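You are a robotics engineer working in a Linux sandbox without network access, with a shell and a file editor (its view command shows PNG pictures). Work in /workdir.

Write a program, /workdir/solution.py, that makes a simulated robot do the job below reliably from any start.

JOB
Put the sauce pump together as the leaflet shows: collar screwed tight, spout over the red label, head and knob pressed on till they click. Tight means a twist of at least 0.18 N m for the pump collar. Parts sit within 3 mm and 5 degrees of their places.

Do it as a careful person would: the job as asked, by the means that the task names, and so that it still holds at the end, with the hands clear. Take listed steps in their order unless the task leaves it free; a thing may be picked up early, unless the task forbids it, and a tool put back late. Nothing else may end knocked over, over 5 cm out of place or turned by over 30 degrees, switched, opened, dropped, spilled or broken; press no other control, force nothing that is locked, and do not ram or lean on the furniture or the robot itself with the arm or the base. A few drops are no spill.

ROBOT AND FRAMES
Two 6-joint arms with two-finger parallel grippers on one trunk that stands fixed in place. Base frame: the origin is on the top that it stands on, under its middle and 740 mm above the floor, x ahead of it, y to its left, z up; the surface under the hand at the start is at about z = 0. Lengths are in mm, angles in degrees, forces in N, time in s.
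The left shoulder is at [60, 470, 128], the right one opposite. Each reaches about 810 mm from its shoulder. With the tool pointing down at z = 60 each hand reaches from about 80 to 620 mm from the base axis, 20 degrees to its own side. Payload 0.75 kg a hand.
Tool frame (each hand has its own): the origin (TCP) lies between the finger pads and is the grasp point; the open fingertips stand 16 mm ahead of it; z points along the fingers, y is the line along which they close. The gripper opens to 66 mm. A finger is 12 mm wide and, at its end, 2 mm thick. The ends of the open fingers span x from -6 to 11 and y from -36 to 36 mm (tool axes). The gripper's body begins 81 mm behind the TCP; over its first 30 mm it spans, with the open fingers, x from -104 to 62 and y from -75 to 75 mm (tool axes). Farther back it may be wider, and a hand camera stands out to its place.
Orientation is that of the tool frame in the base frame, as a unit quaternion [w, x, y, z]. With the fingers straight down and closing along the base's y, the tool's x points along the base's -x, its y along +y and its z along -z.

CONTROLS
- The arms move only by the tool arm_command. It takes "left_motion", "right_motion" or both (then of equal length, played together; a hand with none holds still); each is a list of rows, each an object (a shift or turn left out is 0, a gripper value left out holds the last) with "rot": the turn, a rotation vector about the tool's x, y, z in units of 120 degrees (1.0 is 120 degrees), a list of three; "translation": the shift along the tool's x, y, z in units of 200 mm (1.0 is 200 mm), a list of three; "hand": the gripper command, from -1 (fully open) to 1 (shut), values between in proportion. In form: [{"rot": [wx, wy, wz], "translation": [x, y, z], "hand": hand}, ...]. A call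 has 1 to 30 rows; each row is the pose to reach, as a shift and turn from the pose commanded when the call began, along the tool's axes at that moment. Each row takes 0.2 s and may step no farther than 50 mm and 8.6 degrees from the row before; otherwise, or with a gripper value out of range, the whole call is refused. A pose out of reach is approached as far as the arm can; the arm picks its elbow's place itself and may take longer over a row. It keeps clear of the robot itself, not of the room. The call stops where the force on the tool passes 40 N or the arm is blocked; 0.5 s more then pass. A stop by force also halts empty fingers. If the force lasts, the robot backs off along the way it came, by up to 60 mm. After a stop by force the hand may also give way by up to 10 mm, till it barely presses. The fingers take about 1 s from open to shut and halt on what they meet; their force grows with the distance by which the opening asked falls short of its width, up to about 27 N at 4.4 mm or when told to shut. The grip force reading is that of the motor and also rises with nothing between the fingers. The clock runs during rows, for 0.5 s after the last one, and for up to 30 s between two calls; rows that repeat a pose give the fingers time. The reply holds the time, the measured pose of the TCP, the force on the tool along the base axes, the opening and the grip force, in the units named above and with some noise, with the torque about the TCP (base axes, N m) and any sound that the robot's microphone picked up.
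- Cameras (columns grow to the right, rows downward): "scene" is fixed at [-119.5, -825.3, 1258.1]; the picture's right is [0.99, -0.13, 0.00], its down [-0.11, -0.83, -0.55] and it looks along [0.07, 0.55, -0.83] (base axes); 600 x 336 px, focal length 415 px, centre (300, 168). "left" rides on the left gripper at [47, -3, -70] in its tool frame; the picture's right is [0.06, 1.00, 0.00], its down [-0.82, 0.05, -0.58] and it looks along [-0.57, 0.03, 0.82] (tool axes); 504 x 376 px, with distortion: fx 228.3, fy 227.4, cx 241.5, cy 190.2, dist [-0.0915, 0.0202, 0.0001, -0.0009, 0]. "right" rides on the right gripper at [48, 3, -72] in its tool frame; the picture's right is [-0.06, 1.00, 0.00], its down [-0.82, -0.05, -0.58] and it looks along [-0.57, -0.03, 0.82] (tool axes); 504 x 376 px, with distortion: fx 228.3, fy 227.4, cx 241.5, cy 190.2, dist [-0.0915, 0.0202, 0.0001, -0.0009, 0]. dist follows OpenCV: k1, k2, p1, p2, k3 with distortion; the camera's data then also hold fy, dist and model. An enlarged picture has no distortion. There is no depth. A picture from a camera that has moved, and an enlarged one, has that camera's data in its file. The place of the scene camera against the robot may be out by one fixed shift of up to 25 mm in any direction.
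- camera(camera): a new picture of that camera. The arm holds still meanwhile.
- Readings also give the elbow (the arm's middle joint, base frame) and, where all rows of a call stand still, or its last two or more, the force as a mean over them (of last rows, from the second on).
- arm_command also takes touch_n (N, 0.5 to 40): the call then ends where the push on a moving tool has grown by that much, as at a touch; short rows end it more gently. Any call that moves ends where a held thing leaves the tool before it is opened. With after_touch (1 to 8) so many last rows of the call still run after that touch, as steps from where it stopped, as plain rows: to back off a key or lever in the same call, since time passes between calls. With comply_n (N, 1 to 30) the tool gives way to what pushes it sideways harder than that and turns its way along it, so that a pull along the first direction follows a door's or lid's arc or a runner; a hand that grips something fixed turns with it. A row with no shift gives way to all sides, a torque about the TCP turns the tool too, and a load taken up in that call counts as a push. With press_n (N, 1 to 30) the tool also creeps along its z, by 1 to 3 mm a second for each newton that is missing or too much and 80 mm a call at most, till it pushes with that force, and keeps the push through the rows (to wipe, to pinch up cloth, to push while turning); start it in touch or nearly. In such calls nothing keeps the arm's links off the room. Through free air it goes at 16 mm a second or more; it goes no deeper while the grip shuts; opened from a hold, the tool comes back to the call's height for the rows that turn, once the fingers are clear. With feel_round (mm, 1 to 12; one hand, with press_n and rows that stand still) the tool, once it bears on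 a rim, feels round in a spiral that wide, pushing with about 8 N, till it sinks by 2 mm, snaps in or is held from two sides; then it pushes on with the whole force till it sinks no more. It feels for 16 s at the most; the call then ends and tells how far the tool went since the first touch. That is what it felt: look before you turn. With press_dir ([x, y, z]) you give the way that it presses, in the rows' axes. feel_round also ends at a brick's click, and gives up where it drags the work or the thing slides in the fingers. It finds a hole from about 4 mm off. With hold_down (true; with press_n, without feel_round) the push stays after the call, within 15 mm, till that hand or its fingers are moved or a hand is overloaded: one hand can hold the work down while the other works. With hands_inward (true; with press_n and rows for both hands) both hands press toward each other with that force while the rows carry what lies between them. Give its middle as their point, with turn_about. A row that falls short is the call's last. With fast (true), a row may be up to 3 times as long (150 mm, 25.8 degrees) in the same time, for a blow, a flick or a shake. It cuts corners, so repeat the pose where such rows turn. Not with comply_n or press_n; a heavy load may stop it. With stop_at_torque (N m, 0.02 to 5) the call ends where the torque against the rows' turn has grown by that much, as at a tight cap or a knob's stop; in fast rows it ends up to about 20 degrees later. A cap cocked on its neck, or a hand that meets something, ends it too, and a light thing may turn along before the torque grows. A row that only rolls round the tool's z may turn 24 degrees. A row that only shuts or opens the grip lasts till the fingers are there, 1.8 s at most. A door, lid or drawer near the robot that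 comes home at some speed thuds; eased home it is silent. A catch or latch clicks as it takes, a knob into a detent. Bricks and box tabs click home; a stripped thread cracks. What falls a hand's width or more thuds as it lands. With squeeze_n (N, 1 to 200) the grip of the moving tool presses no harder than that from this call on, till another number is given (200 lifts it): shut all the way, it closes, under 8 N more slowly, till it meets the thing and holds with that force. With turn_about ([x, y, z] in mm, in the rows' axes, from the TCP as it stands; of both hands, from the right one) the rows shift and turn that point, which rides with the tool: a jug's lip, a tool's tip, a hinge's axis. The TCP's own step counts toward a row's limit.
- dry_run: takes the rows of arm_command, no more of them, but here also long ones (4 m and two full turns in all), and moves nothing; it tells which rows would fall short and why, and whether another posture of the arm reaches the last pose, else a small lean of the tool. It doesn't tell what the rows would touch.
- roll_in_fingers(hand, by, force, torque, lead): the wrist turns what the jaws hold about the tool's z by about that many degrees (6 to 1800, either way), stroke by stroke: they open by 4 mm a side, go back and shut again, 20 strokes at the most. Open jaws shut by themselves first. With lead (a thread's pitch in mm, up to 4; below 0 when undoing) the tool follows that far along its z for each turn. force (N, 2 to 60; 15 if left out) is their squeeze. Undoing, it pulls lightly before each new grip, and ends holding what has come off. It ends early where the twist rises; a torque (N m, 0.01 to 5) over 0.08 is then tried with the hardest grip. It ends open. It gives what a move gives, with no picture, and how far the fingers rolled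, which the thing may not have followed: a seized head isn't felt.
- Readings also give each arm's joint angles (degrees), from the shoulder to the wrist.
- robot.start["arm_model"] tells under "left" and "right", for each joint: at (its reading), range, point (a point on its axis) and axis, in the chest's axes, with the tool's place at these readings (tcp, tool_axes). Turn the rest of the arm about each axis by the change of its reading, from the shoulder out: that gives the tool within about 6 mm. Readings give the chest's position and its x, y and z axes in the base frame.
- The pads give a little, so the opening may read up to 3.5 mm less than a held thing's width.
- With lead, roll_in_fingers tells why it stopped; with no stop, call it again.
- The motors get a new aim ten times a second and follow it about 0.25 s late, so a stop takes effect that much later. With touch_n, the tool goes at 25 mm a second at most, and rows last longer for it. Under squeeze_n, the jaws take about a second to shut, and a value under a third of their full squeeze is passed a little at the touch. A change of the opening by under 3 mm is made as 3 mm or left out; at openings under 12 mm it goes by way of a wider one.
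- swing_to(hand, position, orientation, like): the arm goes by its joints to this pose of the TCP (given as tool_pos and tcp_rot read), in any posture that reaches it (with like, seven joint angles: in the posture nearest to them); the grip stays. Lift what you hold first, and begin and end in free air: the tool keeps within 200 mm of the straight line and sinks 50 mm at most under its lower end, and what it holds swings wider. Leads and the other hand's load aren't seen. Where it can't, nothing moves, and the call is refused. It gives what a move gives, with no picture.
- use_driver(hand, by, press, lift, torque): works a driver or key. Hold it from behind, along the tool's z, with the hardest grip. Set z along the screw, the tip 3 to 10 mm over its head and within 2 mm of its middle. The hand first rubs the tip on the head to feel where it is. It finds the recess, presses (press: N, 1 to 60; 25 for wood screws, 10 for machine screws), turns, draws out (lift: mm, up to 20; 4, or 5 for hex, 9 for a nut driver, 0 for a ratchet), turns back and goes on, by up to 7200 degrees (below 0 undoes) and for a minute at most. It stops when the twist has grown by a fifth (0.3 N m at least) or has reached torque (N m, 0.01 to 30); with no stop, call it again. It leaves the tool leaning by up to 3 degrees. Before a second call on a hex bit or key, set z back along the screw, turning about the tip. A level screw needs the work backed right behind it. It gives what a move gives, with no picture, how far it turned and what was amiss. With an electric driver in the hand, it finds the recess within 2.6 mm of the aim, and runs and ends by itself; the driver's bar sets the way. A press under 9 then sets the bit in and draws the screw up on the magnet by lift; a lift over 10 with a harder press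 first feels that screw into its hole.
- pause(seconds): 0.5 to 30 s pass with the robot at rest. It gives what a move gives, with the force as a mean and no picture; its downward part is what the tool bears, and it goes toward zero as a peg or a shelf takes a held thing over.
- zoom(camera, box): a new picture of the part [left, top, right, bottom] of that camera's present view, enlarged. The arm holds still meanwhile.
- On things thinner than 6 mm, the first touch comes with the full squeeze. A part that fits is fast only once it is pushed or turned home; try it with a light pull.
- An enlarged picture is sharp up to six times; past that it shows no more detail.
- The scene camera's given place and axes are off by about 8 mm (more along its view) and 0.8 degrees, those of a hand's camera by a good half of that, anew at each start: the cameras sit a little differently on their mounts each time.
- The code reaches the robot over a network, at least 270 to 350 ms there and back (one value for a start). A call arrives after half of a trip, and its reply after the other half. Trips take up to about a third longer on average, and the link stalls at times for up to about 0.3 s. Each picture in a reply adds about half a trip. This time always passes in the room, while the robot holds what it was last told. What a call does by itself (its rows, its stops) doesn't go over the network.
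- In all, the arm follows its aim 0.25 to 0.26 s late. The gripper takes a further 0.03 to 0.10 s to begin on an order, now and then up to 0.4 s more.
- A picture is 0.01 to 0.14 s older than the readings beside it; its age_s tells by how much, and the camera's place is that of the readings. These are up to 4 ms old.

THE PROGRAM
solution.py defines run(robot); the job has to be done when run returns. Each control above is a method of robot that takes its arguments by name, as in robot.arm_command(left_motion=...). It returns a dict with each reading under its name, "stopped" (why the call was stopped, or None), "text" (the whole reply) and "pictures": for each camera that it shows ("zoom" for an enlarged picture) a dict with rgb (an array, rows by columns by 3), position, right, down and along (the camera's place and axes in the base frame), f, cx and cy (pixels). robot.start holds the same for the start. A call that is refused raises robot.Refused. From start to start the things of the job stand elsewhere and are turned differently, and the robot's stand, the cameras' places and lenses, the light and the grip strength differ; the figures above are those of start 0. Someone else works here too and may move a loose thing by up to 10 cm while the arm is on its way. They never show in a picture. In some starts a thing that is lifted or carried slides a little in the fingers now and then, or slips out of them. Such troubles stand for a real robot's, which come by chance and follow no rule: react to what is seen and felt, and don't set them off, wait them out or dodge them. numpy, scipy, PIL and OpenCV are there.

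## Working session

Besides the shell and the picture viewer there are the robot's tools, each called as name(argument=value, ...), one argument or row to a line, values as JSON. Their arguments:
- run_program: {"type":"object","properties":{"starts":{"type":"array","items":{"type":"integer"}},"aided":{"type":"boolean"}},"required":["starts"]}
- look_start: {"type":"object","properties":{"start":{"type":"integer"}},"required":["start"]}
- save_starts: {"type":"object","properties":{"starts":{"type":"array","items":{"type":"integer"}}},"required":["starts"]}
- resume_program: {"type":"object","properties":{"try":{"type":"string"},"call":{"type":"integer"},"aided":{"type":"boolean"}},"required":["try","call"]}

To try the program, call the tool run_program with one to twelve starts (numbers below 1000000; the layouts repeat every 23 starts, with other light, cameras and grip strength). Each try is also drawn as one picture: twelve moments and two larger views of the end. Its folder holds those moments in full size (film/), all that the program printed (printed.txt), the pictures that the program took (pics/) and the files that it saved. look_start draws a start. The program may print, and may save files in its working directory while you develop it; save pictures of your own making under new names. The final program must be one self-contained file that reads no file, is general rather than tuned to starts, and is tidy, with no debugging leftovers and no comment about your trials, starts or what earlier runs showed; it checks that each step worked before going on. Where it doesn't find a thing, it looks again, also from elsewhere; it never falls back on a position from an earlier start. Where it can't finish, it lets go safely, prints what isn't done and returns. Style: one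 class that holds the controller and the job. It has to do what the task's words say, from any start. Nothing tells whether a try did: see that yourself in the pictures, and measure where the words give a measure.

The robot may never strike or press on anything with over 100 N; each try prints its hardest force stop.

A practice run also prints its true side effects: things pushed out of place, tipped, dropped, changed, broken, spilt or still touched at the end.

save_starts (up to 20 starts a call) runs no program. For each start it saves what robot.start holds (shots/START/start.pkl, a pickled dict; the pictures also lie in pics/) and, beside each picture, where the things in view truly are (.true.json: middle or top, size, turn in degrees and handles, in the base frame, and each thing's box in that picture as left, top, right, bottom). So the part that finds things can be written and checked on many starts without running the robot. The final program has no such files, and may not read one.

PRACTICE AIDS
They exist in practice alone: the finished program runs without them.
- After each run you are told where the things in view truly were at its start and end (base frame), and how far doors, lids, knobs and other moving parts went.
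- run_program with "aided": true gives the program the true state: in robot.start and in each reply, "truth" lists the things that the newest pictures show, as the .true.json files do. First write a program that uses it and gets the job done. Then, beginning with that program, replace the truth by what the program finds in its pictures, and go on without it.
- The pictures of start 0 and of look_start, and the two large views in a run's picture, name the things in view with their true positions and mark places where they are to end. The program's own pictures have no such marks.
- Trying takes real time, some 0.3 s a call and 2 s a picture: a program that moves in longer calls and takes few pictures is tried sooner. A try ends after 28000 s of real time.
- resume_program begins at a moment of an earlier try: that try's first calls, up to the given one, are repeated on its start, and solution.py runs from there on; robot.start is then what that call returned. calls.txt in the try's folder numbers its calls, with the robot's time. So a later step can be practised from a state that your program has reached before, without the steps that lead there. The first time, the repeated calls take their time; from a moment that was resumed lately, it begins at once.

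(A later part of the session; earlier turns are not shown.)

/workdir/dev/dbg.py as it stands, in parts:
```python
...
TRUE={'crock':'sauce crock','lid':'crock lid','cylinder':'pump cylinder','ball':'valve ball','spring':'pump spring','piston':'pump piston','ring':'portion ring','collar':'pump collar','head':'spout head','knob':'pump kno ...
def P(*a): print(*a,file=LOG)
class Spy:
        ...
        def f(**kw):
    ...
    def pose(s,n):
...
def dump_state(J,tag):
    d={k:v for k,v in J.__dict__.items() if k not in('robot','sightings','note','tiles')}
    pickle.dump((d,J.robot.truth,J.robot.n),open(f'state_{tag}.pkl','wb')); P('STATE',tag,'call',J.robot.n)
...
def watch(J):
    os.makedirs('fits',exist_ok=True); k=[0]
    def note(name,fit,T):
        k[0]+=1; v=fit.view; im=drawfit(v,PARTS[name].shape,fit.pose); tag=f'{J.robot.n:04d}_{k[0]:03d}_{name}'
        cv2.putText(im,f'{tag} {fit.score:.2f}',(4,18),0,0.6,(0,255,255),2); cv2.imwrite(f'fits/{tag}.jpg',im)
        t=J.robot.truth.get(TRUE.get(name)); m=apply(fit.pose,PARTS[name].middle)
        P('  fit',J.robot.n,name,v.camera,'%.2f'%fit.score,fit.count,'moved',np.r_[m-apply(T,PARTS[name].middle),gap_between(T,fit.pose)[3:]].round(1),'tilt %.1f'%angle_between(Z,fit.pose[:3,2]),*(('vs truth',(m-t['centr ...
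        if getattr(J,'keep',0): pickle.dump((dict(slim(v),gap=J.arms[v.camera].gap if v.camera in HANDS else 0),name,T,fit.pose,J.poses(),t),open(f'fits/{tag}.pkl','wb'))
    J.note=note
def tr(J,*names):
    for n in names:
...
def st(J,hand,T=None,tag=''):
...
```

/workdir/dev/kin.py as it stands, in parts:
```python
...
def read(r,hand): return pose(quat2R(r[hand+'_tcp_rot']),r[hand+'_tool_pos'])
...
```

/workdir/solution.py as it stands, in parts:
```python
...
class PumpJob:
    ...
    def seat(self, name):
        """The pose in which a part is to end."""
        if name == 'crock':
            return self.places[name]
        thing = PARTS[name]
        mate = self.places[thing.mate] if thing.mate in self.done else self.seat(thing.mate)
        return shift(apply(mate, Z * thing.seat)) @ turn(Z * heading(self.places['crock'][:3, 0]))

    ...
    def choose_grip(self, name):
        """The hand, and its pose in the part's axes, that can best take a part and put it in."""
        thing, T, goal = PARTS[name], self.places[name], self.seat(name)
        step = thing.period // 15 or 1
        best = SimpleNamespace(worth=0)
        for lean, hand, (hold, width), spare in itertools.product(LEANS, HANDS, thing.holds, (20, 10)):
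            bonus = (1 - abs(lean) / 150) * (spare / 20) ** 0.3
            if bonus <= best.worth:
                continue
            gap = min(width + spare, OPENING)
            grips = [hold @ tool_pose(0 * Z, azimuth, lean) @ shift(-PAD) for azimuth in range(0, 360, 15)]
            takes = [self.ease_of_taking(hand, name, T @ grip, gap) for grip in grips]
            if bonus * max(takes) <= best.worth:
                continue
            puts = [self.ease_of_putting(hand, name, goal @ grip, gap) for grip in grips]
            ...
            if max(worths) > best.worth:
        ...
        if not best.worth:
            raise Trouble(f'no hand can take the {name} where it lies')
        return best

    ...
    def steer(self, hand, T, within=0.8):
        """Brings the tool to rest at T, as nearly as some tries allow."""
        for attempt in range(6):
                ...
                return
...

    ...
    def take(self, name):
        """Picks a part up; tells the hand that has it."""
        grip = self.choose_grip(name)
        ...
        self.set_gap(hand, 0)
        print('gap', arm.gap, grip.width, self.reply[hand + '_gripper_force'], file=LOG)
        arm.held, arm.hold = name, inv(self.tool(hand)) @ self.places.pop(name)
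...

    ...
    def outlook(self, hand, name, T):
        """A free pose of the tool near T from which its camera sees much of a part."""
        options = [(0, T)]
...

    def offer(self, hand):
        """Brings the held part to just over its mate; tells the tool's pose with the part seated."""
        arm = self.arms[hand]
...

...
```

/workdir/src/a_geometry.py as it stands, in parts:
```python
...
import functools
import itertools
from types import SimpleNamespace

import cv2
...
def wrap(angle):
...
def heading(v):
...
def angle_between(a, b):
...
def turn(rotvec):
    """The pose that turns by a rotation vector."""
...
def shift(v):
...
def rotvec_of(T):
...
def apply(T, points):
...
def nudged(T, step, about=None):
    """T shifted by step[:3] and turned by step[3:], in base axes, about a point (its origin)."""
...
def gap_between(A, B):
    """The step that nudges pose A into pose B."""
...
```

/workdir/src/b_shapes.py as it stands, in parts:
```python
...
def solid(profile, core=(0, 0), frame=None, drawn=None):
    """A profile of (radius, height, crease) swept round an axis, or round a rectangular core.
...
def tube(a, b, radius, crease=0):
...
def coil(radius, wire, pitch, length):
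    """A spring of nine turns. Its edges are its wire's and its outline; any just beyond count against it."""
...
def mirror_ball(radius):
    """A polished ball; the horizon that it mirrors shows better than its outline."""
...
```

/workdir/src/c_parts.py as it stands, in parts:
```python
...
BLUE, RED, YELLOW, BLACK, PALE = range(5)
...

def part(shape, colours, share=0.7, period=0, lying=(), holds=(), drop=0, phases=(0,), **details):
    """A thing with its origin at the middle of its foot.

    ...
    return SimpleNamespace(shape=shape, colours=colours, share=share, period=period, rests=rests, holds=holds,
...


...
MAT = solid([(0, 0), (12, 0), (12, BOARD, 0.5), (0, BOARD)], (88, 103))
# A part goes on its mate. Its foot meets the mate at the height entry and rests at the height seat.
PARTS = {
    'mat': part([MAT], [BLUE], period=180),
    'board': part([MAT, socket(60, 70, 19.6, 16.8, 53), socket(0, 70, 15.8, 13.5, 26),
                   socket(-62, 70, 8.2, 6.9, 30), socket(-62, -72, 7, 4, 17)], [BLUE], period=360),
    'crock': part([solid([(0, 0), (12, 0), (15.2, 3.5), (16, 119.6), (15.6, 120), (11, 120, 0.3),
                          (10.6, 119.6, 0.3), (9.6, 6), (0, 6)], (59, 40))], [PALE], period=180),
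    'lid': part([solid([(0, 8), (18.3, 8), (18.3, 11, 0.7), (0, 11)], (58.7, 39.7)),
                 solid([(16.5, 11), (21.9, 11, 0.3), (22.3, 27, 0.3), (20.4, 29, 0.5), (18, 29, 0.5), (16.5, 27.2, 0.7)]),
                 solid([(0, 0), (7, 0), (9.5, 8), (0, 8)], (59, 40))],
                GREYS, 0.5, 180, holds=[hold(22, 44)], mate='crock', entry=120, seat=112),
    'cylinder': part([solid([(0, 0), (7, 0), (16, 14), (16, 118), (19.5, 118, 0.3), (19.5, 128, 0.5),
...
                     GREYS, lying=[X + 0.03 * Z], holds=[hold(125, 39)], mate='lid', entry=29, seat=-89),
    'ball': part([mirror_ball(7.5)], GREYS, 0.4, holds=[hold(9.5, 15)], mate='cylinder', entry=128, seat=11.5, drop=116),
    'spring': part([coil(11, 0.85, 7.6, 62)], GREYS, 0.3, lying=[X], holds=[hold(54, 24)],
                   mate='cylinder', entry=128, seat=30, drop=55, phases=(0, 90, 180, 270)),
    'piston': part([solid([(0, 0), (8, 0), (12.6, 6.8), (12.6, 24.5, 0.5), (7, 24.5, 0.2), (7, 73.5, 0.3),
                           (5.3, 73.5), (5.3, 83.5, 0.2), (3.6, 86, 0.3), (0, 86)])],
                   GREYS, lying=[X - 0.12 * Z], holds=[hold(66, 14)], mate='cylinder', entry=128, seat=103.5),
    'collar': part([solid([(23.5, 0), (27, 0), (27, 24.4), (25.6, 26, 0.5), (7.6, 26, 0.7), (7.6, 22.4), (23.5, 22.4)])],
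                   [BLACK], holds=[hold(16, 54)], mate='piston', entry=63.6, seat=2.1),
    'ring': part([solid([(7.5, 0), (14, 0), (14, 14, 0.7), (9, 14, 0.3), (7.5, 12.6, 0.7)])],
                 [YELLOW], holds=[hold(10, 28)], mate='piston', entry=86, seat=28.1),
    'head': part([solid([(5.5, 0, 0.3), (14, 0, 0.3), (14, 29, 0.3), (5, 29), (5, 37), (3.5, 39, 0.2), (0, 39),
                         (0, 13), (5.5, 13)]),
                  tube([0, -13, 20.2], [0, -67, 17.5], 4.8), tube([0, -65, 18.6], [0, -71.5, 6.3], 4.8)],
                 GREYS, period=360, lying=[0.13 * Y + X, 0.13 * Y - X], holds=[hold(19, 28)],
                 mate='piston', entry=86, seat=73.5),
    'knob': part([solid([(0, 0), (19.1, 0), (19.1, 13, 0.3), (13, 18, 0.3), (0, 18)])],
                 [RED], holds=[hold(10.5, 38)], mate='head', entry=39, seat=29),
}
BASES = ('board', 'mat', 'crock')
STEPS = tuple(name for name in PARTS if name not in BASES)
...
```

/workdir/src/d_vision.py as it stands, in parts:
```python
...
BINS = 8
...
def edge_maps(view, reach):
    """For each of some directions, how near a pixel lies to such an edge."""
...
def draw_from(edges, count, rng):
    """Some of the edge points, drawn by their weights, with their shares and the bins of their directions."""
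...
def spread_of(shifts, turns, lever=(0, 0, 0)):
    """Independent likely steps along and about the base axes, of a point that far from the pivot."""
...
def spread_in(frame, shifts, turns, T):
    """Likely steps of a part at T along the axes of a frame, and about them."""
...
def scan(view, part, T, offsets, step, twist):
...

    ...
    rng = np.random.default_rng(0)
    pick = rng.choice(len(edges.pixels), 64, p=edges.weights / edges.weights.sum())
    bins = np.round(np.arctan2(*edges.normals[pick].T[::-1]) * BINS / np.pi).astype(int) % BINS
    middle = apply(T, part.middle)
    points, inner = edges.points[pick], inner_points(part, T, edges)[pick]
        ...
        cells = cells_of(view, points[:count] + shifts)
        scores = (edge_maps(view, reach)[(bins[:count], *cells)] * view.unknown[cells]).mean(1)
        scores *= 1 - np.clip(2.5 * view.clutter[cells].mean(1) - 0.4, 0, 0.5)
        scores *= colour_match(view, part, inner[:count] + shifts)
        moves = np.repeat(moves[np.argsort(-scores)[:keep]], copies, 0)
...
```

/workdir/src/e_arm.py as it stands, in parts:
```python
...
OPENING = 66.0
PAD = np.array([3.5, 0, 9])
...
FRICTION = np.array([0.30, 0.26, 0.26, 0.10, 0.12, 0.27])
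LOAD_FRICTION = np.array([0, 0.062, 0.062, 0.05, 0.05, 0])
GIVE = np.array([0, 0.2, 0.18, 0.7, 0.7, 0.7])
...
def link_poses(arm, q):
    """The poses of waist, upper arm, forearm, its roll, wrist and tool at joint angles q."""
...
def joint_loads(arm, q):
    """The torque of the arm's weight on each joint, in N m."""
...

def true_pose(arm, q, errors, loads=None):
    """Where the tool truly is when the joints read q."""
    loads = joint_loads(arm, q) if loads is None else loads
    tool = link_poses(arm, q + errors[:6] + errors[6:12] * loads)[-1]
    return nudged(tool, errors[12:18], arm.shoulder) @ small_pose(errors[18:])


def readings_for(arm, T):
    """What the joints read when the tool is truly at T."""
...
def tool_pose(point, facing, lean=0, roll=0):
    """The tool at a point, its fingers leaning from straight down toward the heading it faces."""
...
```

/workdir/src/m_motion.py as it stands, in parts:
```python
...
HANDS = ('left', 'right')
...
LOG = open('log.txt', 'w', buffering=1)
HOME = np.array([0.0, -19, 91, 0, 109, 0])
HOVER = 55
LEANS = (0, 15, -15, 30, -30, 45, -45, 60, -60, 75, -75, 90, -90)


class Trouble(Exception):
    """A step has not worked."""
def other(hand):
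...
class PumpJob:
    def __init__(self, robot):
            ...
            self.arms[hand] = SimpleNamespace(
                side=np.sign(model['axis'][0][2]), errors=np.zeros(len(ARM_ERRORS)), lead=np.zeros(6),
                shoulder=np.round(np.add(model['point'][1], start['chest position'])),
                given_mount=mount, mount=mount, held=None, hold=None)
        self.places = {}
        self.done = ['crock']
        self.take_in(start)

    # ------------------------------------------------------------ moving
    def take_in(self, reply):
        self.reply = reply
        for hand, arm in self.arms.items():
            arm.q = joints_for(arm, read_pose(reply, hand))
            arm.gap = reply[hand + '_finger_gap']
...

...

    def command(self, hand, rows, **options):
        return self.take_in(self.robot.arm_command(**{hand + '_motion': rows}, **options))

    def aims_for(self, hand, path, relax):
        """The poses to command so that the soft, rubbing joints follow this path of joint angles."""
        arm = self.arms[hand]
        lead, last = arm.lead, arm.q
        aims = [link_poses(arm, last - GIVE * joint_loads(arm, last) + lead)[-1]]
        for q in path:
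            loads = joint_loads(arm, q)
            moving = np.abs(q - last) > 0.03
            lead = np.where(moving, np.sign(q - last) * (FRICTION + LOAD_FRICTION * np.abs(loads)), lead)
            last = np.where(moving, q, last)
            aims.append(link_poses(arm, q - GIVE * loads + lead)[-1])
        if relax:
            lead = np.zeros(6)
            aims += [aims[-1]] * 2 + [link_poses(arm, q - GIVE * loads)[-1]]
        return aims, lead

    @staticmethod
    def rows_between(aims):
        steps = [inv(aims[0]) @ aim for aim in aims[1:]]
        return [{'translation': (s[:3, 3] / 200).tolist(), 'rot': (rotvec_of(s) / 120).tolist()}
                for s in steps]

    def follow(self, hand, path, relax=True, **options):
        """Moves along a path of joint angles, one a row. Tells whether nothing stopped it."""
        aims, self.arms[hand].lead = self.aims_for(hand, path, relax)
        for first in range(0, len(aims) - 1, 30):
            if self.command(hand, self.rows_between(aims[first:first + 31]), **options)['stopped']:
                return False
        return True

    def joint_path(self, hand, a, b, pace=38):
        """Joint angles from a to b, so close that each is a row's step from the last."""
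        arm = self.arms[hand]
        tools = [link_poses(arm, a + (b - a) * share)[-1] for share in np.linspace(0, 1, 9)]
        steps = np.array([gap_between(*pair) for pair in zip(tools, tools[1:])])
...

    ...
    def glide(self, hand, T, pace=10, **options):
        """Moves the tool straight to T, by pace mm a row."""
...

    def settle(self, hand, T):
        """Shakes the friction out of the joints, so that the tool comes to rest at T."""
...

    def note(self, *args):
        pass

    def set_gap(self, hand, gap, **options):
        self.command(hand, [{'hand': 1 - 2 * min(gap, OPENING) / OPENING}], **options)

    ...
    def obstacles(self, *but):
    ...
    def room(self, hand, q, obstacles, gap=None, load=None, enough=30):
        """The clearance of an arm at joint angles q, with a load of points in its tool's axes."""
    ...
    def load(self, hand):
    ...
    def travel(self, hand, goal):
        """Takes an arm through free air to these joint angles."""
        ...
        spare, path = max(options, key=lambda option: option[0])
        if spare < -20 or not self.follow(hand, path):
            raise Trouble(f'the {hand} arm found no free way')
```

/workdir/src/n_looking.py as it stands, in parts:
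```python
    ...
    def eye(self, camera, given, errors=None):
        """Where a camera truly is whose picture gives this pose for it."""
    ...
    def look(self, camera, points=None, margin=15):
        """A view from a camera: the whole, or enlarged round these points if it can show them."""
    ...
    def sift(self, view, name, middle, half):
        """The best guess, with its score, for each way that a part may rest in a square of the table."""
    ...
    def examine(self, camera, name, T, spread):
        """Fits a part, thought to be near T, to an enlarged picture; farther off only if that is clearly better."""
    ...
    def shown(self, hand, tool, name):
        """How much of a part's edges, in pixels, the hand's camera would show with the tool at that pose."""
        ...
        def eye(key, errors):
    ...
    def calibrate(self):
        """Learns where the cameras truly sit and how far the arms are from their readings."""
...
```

View /workdir/tmp/m1.png

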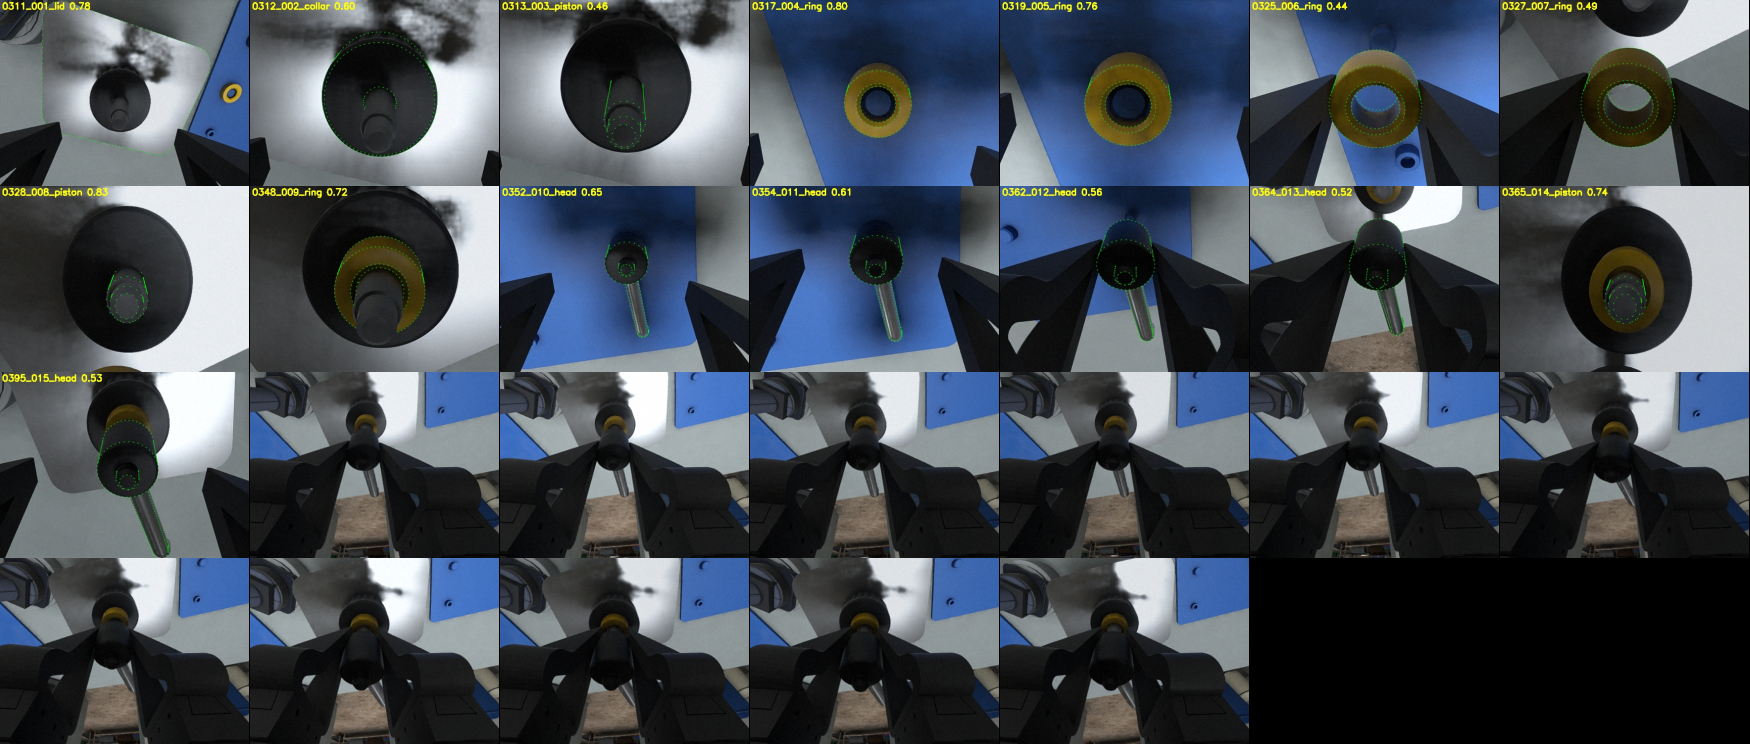

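```bash
cd /workdir
python3 - <<'E'
p='src/m_motion.py'; s=open(p).read()
old=s[s.index("    def command("):s.index("    def joint_path")]
new='''    def command(self, hand, rows, **options):
        return self.take_in(self.robot.arm_command(**{hand + '_motion': rows}, **options))

    def aim_for(self, hand, q, lead):
        """The pose to command so that the soft, rubbing joints stand at q."""
        arm = self.arms[hand]
        return link_poses(arm, q - GIVE * joint_loads(arm, q) + lead)[-1]

    def play(self, hand, aims, touching=False, **options):
        """Commands these poses, one a row. Tells whether nothing stopped the arm.

        Rows count from the pose last commanded, which in free air is best told from where the arm is."""
        arm = self.arms[hand]
        if not touching or arm.aim is None:
            arm.aim = self.aim_for(hand, arm.q, arm.lead)
        for first in range(0, len(aims), 30):
            steps = inv(arm.aim) @ aims[first:first + 30]
            rows = [{'translation': (s[:3, 3] / 200).tolist(), 'rot': (rotvec_of(s) / 120).tolist()} for s in steps]
            arm.aim = arm.aim @ steps[-1]
            if self.command(hand, rows, **options)['stopped']:
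                print('stopped', self.reply['stopped'], file=LOG)
                arm.aim, arm.lead = None, np.zeros(6)
                return False
        return True

    def follow(self, hand, path, **options):
        """Moves along a path of joint angles; each joint's aim leads it by its friction till the end."""
        arm = self.arms[hand]
        lead, last, aims = arm.lead, arm.q, []
        for q in path:
            moving = np.abs(q - last) > 0.03
            lead = np.where(moving, np.sign(q - last) * friction_at(arm, q), lead)
            last = np.where(moving, q, last)
            aims.append(self.aim_for(hand, q, lead))
        return self.play(hand, aims + aims[-1:] * 2 + [self.aim_for(hand, path[-1], 0)], **options)

'''
s=s.replace(old,new)
s=s.replace("arm.aim = self.aim_for(hand, arm.q, arm.lead)","arm.aim = self.aim_for(hand, arm.q, 0)").replace("arm.aim, arm.lead = None, np.zeros(6)","arm.aim = None").replace("lead, last, aims = arm.lead, arm.q, []","lead, last, aims = np.zeros(6), arm.q, []")
s=s.replace("lead=np.zeros(6),\n","aim=None,\n")
old=s[s.index("    def settle("):s.index("    def note(")]
new='''    def settle(self, hand, T, **options):
        """Shakes the friction out of the joints, so that the tool comes to rest at T."""
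        arm = self.arms[hand]
        q = readings_for(arm, T)
        band = friction_at(arm, q) * [1, 1, -1, 1, 1, 1]
        swings = np.repeat(np.linspace(1.5, 0.5, 10) * (-1) ** np.arange(10), 2)
        return self.play(hand, [self.aim_for(hand, q, band * s) for s in (*swings, 0)], **options)

'''
s=s.replace(old,new)
s=s.replace('''        self.reply = reply
''','''        self.reply = reply
        self.clicks += bool(re.search('heard:.*(snap|click)', reply.get('text', '')))
''').replace("        self.done = ['crock']\n","        self.done = ['crock']\n        self.clicks = 0\n")
s=s.replace('''        if spare < -20 or not self.follow(hand, path):
            raise Trouble(f'the {hand} arm found no free way')''','''        if spare < -20:
            raise Trouble(f'the {hand} arm has no free way')
        if not self.follow(hand, path):
            raise Trouble(f'the {hand} arm was stopped on its way')''')
open(p,'w').write(s)
p='src/a_geometry.py'; s=open(p).read(); s=s.replace("import itertools\n","import itertools\nimport re\n"); open(p,'w').write(s)
p='src/e_arm.py'; s=open(p).read()
s=s.replace('''def true_pose(''','''def friction_at(arm, q):
    return FRICTION + LOAD_FRICTION * np.abs(joint_loads(arm, q))


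def true_pose(''')
s=s.replace('''def true_pose(arm, q, errors, loads=None):''','''def true_pose(arm, q, errors):''').replace('''    loads = joint_loads(arm, q) if loads is None else loads
    tool = link_poses(arm, q + errors[:6] + errors[6:12] * loads)[-1]''','''    tool = link_poses(arm, q + errors[:6] + errors[6:12] * joint_loads(arm, q))[-1]''')
open(p,'w').write(s)

p='src/c_parts.py'; s=open(p).read()
old=s[s.index("    'lid': part("):s.index("BASES =")]
new='''    'lid': part([solid([(0, 8), (18.3, 8), (18.3, 11, 0.7), (0, 11)], (58.7, 39.7)),
                 solid([(16.5, 11), (21.9, 11, 0.3), (22.3, 27, 0.3), (20.4, 29, 0.5), (18, 29, 0.5), (16.5, 27.2, 0.7)]),
                 solid([(0, 0), (7, 0), (9.5, 8), (0, 8)], (59, 40))],
                GREYS, 0.5, 180, holds=[hold(22, 44)], mate='crock', entry=120, seat=112),
    'cylinder': part([solid([(0, 0), (7, 0), (16, 14), (16, 118), (19.5, 118, 0.3), (19.5, 128, 0.5),
                             (15, 128, 0.3), (13, 126, 0.7), (13, 30), (9, 30), (9, 14), (0, 11)])],
                     GREYS, lying=[X + 0.03 * Z], holds=[hold(127, 39)], mate='lid', entry=141, seat=23),
    'ball': part([mirror_ball(7.5)], GREYS, 0.4, holds=[hold(10, 15)], mate='cylinder', entry=151, seat=34.5, loose=147),
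    'spring': part([coil(11, 0.85, 7.6, 62)], GREYS, 0.3, lying=[X], holds=[hold(54, 24)], phases=(0, 90, 180, 270),
                   mate='cylinder', entry=151, seat=59, loose=110),
    'piston': part([solid([(0, 0), (8, 0), (12.6, 6.8), (12.6, 24.5, 0.5), (7, 24.5, 0.2), (7, 73.5, 0.3),
                           (5.3, 73.5), (5.3, 83.5, 0.2), (3.6, 86, 0.3), (0, 86)])],
                   GREYS, lying=[X - 0.12 * Z], holds=[hold(64, 14)], mate='cylinder', entry=151, seat=115),
    'collar': part([solid([(23.5, 0), (27, 0), (27, 24.4), (25.6, 26, 0.5), (7.6, 26, 0.7), (7.6, 22.4), (23.5, 22.4)])],
                   [BLACK], holds=[hold(16, 54)], mate='piston', entry=179, seat=129, loose=137),
    'ring': part([solid([(7.5, 0), (14, 0), (14, 14, 0.7), (9, 14, 0.3), (7.5, 12.6, 0.7)])],
                 [YELLOW], holds=[hold(11, 28)], mate='piston', entry=201, seat=155, face=(14, 20)),
    'head': part([solid([(5.5, 0, 0.3), (14, 0, 0.3), (14, 29, 0.3), (5, 29), (5, 37), (3.5, 39, 0.2), (0, 39),
                         (0, 13), (5.5, 13)]),
                  tube([0, -13, 20.2], [0, -67, 17.5], 4.8), tube([0, -65, 18.6], [0, -71.5, 6.3], 4.8)],
                 GREYS, period=360, lying=[0.13 * Y + X, 0.13 * Y - X], holds=[hold(19, 28), hold(39, 10)],
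                 mate='piston', entry=201, seat=188.5, loose=194, face=(29, 17)),
    'knob': part([solid([(0, 0), (19.1, 0), (19.1, 13, 0.3), (13, 18, 0.3), (0, 18)])],
                 [RED], holds=[hold(10.5, 38)], mate='head', entry=227.5, seat=217.5, loose=221, face=(18, 12)),
}
'''
s=s.replace(old,new)
s=s.replace("holds=(), drop=0, phases=(0,), **details):","holds=(), phases=(0,), seat=0, **details):").replace("drop=drop, phases=phases, hull=hull, middle=middle, radius=norm(hull - middle, axis=1).max(), **details)","phases=phases, hull=hull, middle=middle, radius=norm(hull - middle, axis=1).max(),\n                           **{'seat': seat, 'loose': seat, **details})")
s=s.replace("# A part goes on its mate. Its foot meets the mate at the height entry and rests at the height seat.","""# A part goes on its mate. Over the table, its foot is at the height entry when they meet, at loose when
# it is let go, and at seat in the end. face gives the height and the gap at which fingertips press on it.""")
open(p,'w').write(s)
E
cat > src/o_handling.py <<'E'

    # ------------------------------------------------------------ planning

    def seat(self, name):
        """The pose in which a part is to end."""
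        thing = PARTS[name]
        mate = self.places[thing.mate]
        top = apply(mate, Z * PARTS[thing.mate].hull[:, 2].max())
        return shift([*top[:2], thing.seat + self.level]) @ turn(Z * heading(self.places['crock'][:3, 0]))

    def ease(self, hand, poses):
        """Up to 1: how well an arm reaches these tool poses, one after the other; 0 or less if it doesn't."""
        postures = np.array([readings_for(self.arms[hand], T) for T in poses])
        if np.ptp(postures, axis=0).max() > 60:
            return 0
        return min(1, min(map(joint_margin, postures)) / 15) * (1 - np.abs(postures[0, [3, 5]]).sum() / 1500)

    def free(self, hand, T, obstacles, gap, enough, load=None):
        """Up to 1: the share of the room wanted that the arm has with its tool at T."""
        return max(0, self.room(hand, readings_for(self.arms[hand], T), obstacles, gap, load, enough) / enough)

    def ease_of_taking(self, hand, name, T, gap):
        ease = self.ease(hand, [T, T @ shift(-HOVER * Z), shift(HOVER * Z) @ T])
        if ease <= 0 or self.free(hand, T, self.obstacles(), gap, 1) < 0.8:
            return 0
        return ease * self.free(hand, shift(10 * Z) @ T, self.obstacles(name), gap, 10)

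    def ease_at_pump(self, hand, T, gap, rise=0):
        ease = self.ease(hand, [T, shift(Z * (rise + 30)) @ T])
        if ease <= 0 or self.free(hand, T, self.obstacles(*STEPS[1:]), gap, 2) < 1:
            return 0
        return ease * self.free(hand, T, self.obstacles(*self.done, *self.next), gap, 25)

    def ease_of_putting(self, hand, name, hold, spin, gap):
        """How well a part that lies so in the tool's axes can be put in, turned by spin from its seat."""
        thing = PARTS[name]
        T = shift(Z * (thing.loose - thing.seat)) @ self.seat(name) @ turn(Z * spin) @ inv(hold)
        awry = abs(wrap(spin)) / 180 * (thing.period == 360)
        return self.ease_at_pump(hand, T, gap, thing.entry - thing.loose) * (1 - 0.3 * awry ** 0.3)

    def spins(self, name):
        return range(0, 360, 180 if name == 'lid' else 15)

    def choose_grip(self, name):
        """The hand, and its pose in the part's axes, that can best take a part and put it in."""
        thing, T = PARTS[name], self.places[name]
        best = SimpleNamespace(worth=0)
        for (rank, (hold, width)), lean, hand, spare in itertools.product(enumerate(thing.holds), LEANS, HANDS, (20, 10)):
            bonus = (1 - abs(lean) / 150) * (spare / 20) ** 0.3 * 0.8 ** rank
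            if bonus <= best.worth:
                continue
            gap = min(width + spare, OPENING)
            grips = [hold @ tool_pose(0 * Z, azimuth, lean) @ shift(-PAD) for azimuth in range(0, 360, 15)]
            takes = bonus * np.array([self.ease_of_taking(hand, name, T @ grip, gap) for grip in grips])
            for k in np.argsort(-takes)[:24 if thing.period else 1]:
                if takes[k] > best.worth:
                    worth = takes[k] * max(self.ease_of_putting(hand, name, inv(grips[k]), spin, gap) for spin in self.spins(name))
                    if worth > best.worth:
                        best = SimpleNamespace(worth=worth, hand=hand, pose=grips[k], width=width, gap=gap, lean=lean)
        if not best.worth:
            raise Trouble(f'no hand can take the {name} where it lies')
        return best

    def outlook(self, hand, name, T):
        """A free pose of the tool near T from which its camera sees much of a part."""
        options = [(0, T)]
        for ahead, across, up in itertools.product((0, 25, 50, 110, -25, -50), (0, -30, 30), (0, 50)):
            step = apply(turn(Z * (heading(T[:3, 1]) - 90)), [ahead, across, up])
            there = shift(step) @ T
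            if self.ease(hand, [there, T]) > 0.1 and self.free(hand, there, self.obstacles(), None, 14, self.load(hand)) == 1:
                options.append((self.shown(hand, there, name) / (1 + norm(step) / 150), there))
        return max(options, key=lambda option: option[0])[1]

    # ------------------------------------------------------------ handling

    def go(self, hand, T):
        if np.abs(self.arms[other(hand)].q - HOME).max() > 5:
            self.travel(other(hand), HOME)
        self.travel(hand, readings_for(self.arms[hand], T))

    def slide(self, hand, T, pace=10, **options):
        if not self.glide(hand, T, pace, **options):
            raise Trouble(f'the {hand} hand was stopped')

    def steer(self, hand, T, within=0.9):
        """Brings the tool to rest at T, as nearly as some tries allow."""
        for _ in range(6):
            if norm(gap_between(self.tool(hand), T)[:3] * [1, 1, 0.4]) < within:
                return
            self.settle(hand, T)

    def lag(self, hand, T):
        """How far the tool has stayed above T."""
        return self.tool(hand)[2, 3] - T[2, 3]

    def see(self, hand, name, shifts, turns):
        """Sees anew where a part is, thought to be about so far from its known place."""
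        T = self.places[name]
        fit = self.examine(hand, name, T, spread_in(shift(apply(T, PARTS[name].middle)), shifts, turns, T))
        if fit.score < SURE:
            raise Trouble(f'the {name} is not where it was', name)
        self.places[name] = fit.pose

    def see_pump(self, hand, name):
        """Sees anew where a part of the pump is; the rest moves with it."""
        T = self.places[name]
        top = shift(apply(T, Z * PARTS[name].hull[:, 2].max()))
        fit = self.examine(hand, name, T, spread_in(top, [2.5, 2.5, 0.7], [0.4, 0.4, 1.5], T))
        if fit.score < SURE:
            raise Trouble(f'the {name} is not where it was', 'crock')
        step = gap_between(top, fit.pose @ inv(T) @ top) * [1, 1, 0, 0, 0, name in ('crock', 'lid')]
        for done in {*self.done, *self.next} & set(self.places):
            self.places[done] = nudged(self.places[done], step, top[:3, 3])
        return fit

    def see_hold(self, hand):
        """Sees how the part lies in the fingers; tells how far its foot was from where it was thought."""
        arm, tool = self.arms[hand], self.tool(hand)
        T = tool @ arm.hold
        turns = [0, 0, 0] if arm.held == 'ball' else [1, 2, 1.5]
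        fit = self.examine(hand, arm.held, T, spread_in(tool @ shift(PAD), [1, 0.4, 0.7], turns, T))
        if fit.score > 0.25:
            arm.hold = inv(tool) @ fit.pose
        return norm(apply(inv(T) @ tool @ arm.hold, 0 * Z))

    def take(self, name):
        """Picks a part up; tells the hand that has it."""
        grip = self.choose_grip(name)
        hand, arm = grip.hand, self.arms[grip.hand]
        print('grip', name, hand, grip.lean, grip.gap, round(grip.worth, 2), file=LOG)
        self.go(hand, self.places[name] @ grip.pose @ shift(-HOVER * Z))
        self.set_gap(hand, OPENING)
        self.see(hand, name, [5, 5, 1], [0.6, 0.6, 4])
        self.set_gap(hand, grip.gap)
        self.slide(hand, self.places[name] @ grip.pose @ shift(-25 * Z))
        self.see(hand, name, [1.5, 1.5, 0.7], [0.4, 0.4, 1.5])
        T = self.places[name] @ grip.pose
        self.steer(hand, T @ shift(-25 * Z), 2)
        self.slide(hand, T, 5)
        self.steer(hand, T, 1.5 if grip.gap > grip.width + 10 else 2.5)
        print('at grip', gap_between(self.tool(hand), T), file=LOG)
        self.set_gap(hand, 0)
        print('gap', arm.gap, grip.width, self.reply[hand + '_gripper_force'], file=LOG)
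        if not -4 < arm.gap - grip.width < 2:
            self.back_off(hand, grip.gap)
            raise Trouble(f'the fingers missed the {name}', name)
        arm.held, arm.hold = name, inv(self.tool(hand)) @ self.places.pop(name)
        arm.hold = shift(-Y * apply(arm.hold @ grip.pose, PAD)[1]) @ arm.hold
        self.slide(hand, shift(HOVER * Z) @ self.tool(hand))
        self.see_hold(hand)
        return hand

    def back_off(self, hand, gap):
        self.set_gap(hand, gap)
        self.slide(hand, self.tool(hand) @ shift(-40 * Z))
        self.set_gap(hand, OPENING)

    def offer(self, hand):
        """Brings the held part to just over its mate; tells the tool's pose with the part seated."""
        arm = self.arms[hand]
        name, thing = arm.held, PARTS[arm.held]
        rise = thing.entry - thing.seat
        spin = max(self.spins(name), key=lambda spin: self.ease_of_putting(hand, name, arm.hold, spin, arm.gap))

        def over(height):
            return shift(Z * height) @ self.seat(name) @ turn(Z * spin) @ inv(arm.hold)

        clear = rise + 25 + max(0, 201 - thing.entry) * (thing.mate == 'piston')
        self.go(hand, self.outlook(hand, thing.mate, over(clear)))
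        self.see_hold(hand)
        self.see_pump(hand, thing.mate)
        self.go(hand, over(clear))
        for _ in range(3):
            self.slide(hand, over(rise + 7))
            self.steer(hand, over(rise + 7))
            if self.see_hold(hand) < 1.2:
                break
        return over(0)

    def put(self, hand):
        """Puts the held part on its mate and lets go."""
        arm = self.arms[hand]
        name, thing = arm.held, PARTS[arm.held]
        T = self.offer(hand)
        rise, end = thing.entry - thing.seat, thing.loose - thing.seat
        bottom = end - 4 * (name not in ('ball', 'spring'))
        height = rise + 3
        while height > bottom:
            height = max(bottom, height - (6 if rise - height < 24 or height < end + 20 else 15))
            there = shift(Z * height) @ T
            self.slide(hand, there, 3, touching=True)
            for _ in range(3):
                if self.lag(hand, there) > 3 + max(0, end - height):
                    self.settle(hand, there, touching=True)
            self.note2(hand, there, f'h{height}')
            if self.lag(hand, there) > 7 + max(0, end - height):
                self.slide(hand, shift(Z * (rise + 25)) @ T, 5, touching=True)
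                raise Trouble(f'the {name} would not go in')
        self.slide(hand, self.tool(hand), touching=True)
        self.places[name], arm.held = shift(Z * end * (name in ('collar', 'head', 'knob'))) @ T @ arm.hold, None
        self.back_off(hand, arm.gap + 14)

    def inspect(self, hand, name):
        """Sees a part that has been put in; tells how far it is from its seat, in its seat's axes."""
        self.go(hand, self.outlook(hand, name, self.tool(hand)))
        T = self.places[name]
        fit = self.examine(hand, name, T, spread_in(T, [1.5, 1.5, 1.5], [1, 1, 3], T))
        return fit

    def press(self, name):
        """Presses a part home with the fingertips; tells the hand."""
        height, gap = PARTS[name].face
        top = apply(self.places[name], Z * height)
        options = [(self.ease_at_pump(hand, T, gap) * (1 - abs(lean) / 60), hand, T)
                   for lean in LEANS[:5] for hand in HANDS for facing in range(0, 360, 30)
                   for T in [tool_pose(top, facing, lean) @ shift([-3.7 - 5 * np.sign(lean), 0, -16])]]
        worth, hand, T = max(options, key=lambda option: option[0])
        if worth <= 0:
            raise Trouble(f'no hand reaches the {name}')
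        self.go(hand, shift(35 * Z) @ T)
        self.set_gap(hand, OPENING)
        self.see_pump(hand, name)
        T = shift(apply(self.places[name], Z * height) - top) @ T
        self.set_gap(hand, gap)
        self.slide(hand, shift(6 * Z) @ T, 5)
        self.steer(hand, shift(6 * Z) @ T, 1.2)
        clicks = self.clicks
        for depth in range(3, 30 if name != 'ring' else 13, 3):
            if not self.glide(hand, shift(-depth * Z) @ T, 3, touching=True) or self.clicks > clicks:
                break
            self.note2(hand, shift(-depth * Z) @ T, f'press {depth}')
        self.note2(hand, shift(-depth * Z) @ T, f'pressed {depth}')
        self.slide(hand, shift(30 * Z) @ T, 5, touching=True)
        self.set_gap(hand, OPENING)
        return hand

    def plan_stroke(self, name, point, facings, gap, angle):
        """The hand and its pose on a part that can turn it farthest toward an angle, and how far."""
        best = (0,)
        for lean, hand, facing in itertools.product(LEANS[:5], HANDS, facings):
            grips = [turn(Z * np.sign(angle) * a) @ tool_pose(point, facing, lean) @ shift(-PAD) for a in range(0, 360, 15)]
            eases = [self.ease_at_pump(hand, self.places[name] @ grip, gap) for grip in grips] * 2 + [0]
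            for first in range(1 if PARTS[name].period else 24):
                run = min(22, next(k for k, ease in enumerate(eases[first:]) if ease < 0.3))
                reach = min(abs(angle), 15 * (run - 1))
                best = max(best, (reach * (1 - abs(lean) / 60) * np.mean(eases[first:first + 2]) ** 0.1, hand, grips[first], reach * np.sign(angle)),
                           key=lambda option: option[0])
            if best[0] > 0.75 * min(abs(angle), 300) and hand == HANDS[-1]:
                break
        if best[0] <= 0:
            raise Trouble(f'no hand can turn the {name}')
        return best[1:]

    def screw(self):
        """Screws the collar down, stroke by stroke, till it is tight."""
        hand, grip, stroke = self.plan_stroke('collar', 16 * Z, [0], OPENING, -360)
        print('screw', hand, stroke, angle_between(-Z, grip[:3, 2]), file=LOG)
        self.go(hand, shift(35 * Z) @ self.places['collar'] @ grip)
        self.set_gap(hand, OPENING)
        self.see_pump(hand, 'collar')
        start = shift(self.places['collar'][:3, 3]) @ turn(Z * heading(self.places['collar'][:3, 0]))
        self.slide(hand, start @ grip, 5)
        turned = 0
        while turned < 1500:
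            self.steer(hand, start @ grip, 1.2)
            self.set_gap(hand, 0)
            for angle in np.linspace(0, stroke, int(-stroke / 50) + 2)[1:]:
                sunk = min(8.5, (turned - angle) * PITCH / 360)
                T = start @ shift(-Z * (3 - angle * PITCH / 360)) @ turn(Z * angle) @ grip
                free = self.swivel(hand, start, T, touching=True, stop_at_torque=0.25)
                self.note2(hand, T, f'a{angle:.0f} {turned - angle:.0f}')
                if not free:
                    self.back_off(hand, OPENING)
                    self.places['collar'] = shift([0, 0, PARTS['collar'].seat + self.level - start[2, 3]]) @ start
                    return hand
            turned -= stroke
            start = shift(Z * max(stroke * PITCH / 360, PARTS['collar'].seat + self.level - start[2, 3])) @ start
            self.set_gap(hand, OPENING)
            self.swivel(hand, start, start @ grip, backward=True)
        raise Trouble('the collar does not come tight')

    def swivel(self, hand, axis, T, backward=False, **options):
        """Takes the tool to T round an upright axis, by the shorter way or else anticlockwise."""
        here = self.tool(hand)
        angle = wrap(heading(T[:3, 1]) - heading(here[:3, 1]))
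        angle = angle % 360 if backward else angle
        begin = nudged(T, np.r_[0, 0, 0, 0, 0, -angle], axis[:3, 3])
        count = int(abs(angle) / 6.5) + 1
        path = [nudged(begin, np.r_[0, 0, 0, 0, 0, angle * (k + 1) / count], axis[:3, 3]) for k in range(count)]
        return self.follow(hand, [readings_for(self.arms[hand], P) for P in path], **options)

    def point_spout(self, hand):
        """Turns the head by its spout till that points over the label."""
        for _ in range(5):
            self.go(hand, self.outlook(hand, 'head', self.tool(hand)))
            self.see_pump(hand, 'lid')
            self.see(hand, 'head', [1, 1, 1], [0.5, 0.5, 4])
            angle = wrap(heading(self.places['crock'][:3, 0]) - heading(self.places['head'][:3, 0]))
            print('spout off', angle, file=LOG)
            if abs(angle) < 2:
                return
            hand, grip, stroke = self.plan_stroke('head', SPOUT, [90, -90], 34, angle)
            start = self.places['head']
            self.go(hand, shift(40 * Z) @ start @ grip)
            self.set_gap(hand, 34)
            self.slide(hand, start @ grip, 5)
            self.set_gap(hand, 0)
            for a in np.linspace(0, stroke, int(abs(stroke) / 90) + 2)[1:]:
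                self.swivel(hand, start, start @ turn(Z * a) @ grip)
            self.places['head'] = start @ turn(Z * stroke)
            self.back_off(hand, 30)
        raise Trouble('the spout would not stay over the label')
E
python3 - <<'E'
p='/workdir/src/m_motion.py'; s=open(p).read()
s=s.replace("HOVER = 55\n","HOVER = 55\nSURE = 0.33\nPITCH = 3.0\nSPOUT = np.array([0, -48, 20.5])\n").replace("        self.clicks = 0\n","        self.next = []\n        self.level = 0\n        self.clicks = 0\n")
s=s.replace("    def set_gap(","    def note2(self, *args):\n        pass\n\n    def set_gap(")
open(p,'w').write(s)
p='/workdir/src/d_vision.py'; s=open(p).read()
s=s.replace('''    pick = rng.choice(len(edges.pixels), 64, p=edges.weights / edges.weights.sum())
    bins = np.round(np.arctan2(*edges.normals[pick].T[::-1]) * BINS / np.pi).astype(int) % BINS
''','''    pick, weights, bins = draw_from(edges, 64, rng)
''').replace('''        scores = (edge_maps(view, reach)[(bins[:count], *cells)] * view.unknown[cells]).mean(1)
        scores *= 1 - np.clip(2.5 * view.clutter[cells].mean(1) - 0.4, 0, 0.5)
''','''        scores = edge_maps(view, reach)[(bins[:count], *cells)] @ np.maximum(weights[:count], -(reach < 3))
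''')
open(p,'w').write(s)
p='/workdir/dev/dbg.py'; s=open(p).read()
s=s.replace("'sightings','note','tiles'","'sightings','note','note2','tiles'").replace("    J.note=note\n","    J.note=note; J.note2=lambda hand,T,tag: st(J,hand,T,tag)\n")
s+='''
def cheat(J,names):
    robot=J.robot; off=(J.places['crock'][:3,3]-robot.pose('crock')[:3,3]); P('off',off)
    if J.places['crock'][:3,0]@robot.pose('crock')[:3,0]<0: J.places['crock']=J.places['crock']@turn(180*Z)
    for n in names:
        t=robot.truth.get(TRUE[n]); c=np.array(t['centre'])+off; th=PARTS[n]
        if t['tilt']<30: J.places[n]=shift(c)@turn(Z*t['yaw'])@shift(-th.middle); continue
        v=J.look('scene',c+60*np.vstack([np.eye(3),-np.eye(3)]))
        G=[g for g in J.sift(v,n,c*[1,1,0],10) if g[1][2,2]<0.5]
        J.places[n]=max((J.examine('scene',n,T,spread_of([4,4,2],[3,3,5])) for s,T in G),key=lambda f:f.score).pose
'''
open(p,'w').write(s)
E
cat > tmp/x9.py <<'E'
def run(robot):
    robot=Spy(robot); J=PumpJob(robot)
    J.calibrate(); watch(J); J.keep=1
    cheat(J,STEPS)
    dump_state(J,'cal')
    for name in STEPS:
        thing=PARTS[name]; J.next=[]
        t=time.process_time(); hand=J.take(name); J.next=[name]; J.put(hand); tr(J,name)
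        if name=='collar': hand=J.screw()
        if name in('head','knob'): hand=J.press(name); J.places[name][2,3]=thing.seat
        J.inspect(hand,name); J.done.append(name)
        if name in('head','knob'): J.point_spout(hand)
        tr(J,name,'crock'); P('cpu',time.process_time()-t)
        dump_state(J,name)
    for h in HANDS: J.travel(h,HOME)
E
python3 dev/build.py dev/dbg.py tmp/x9.py
```

```text
1584 lines
```

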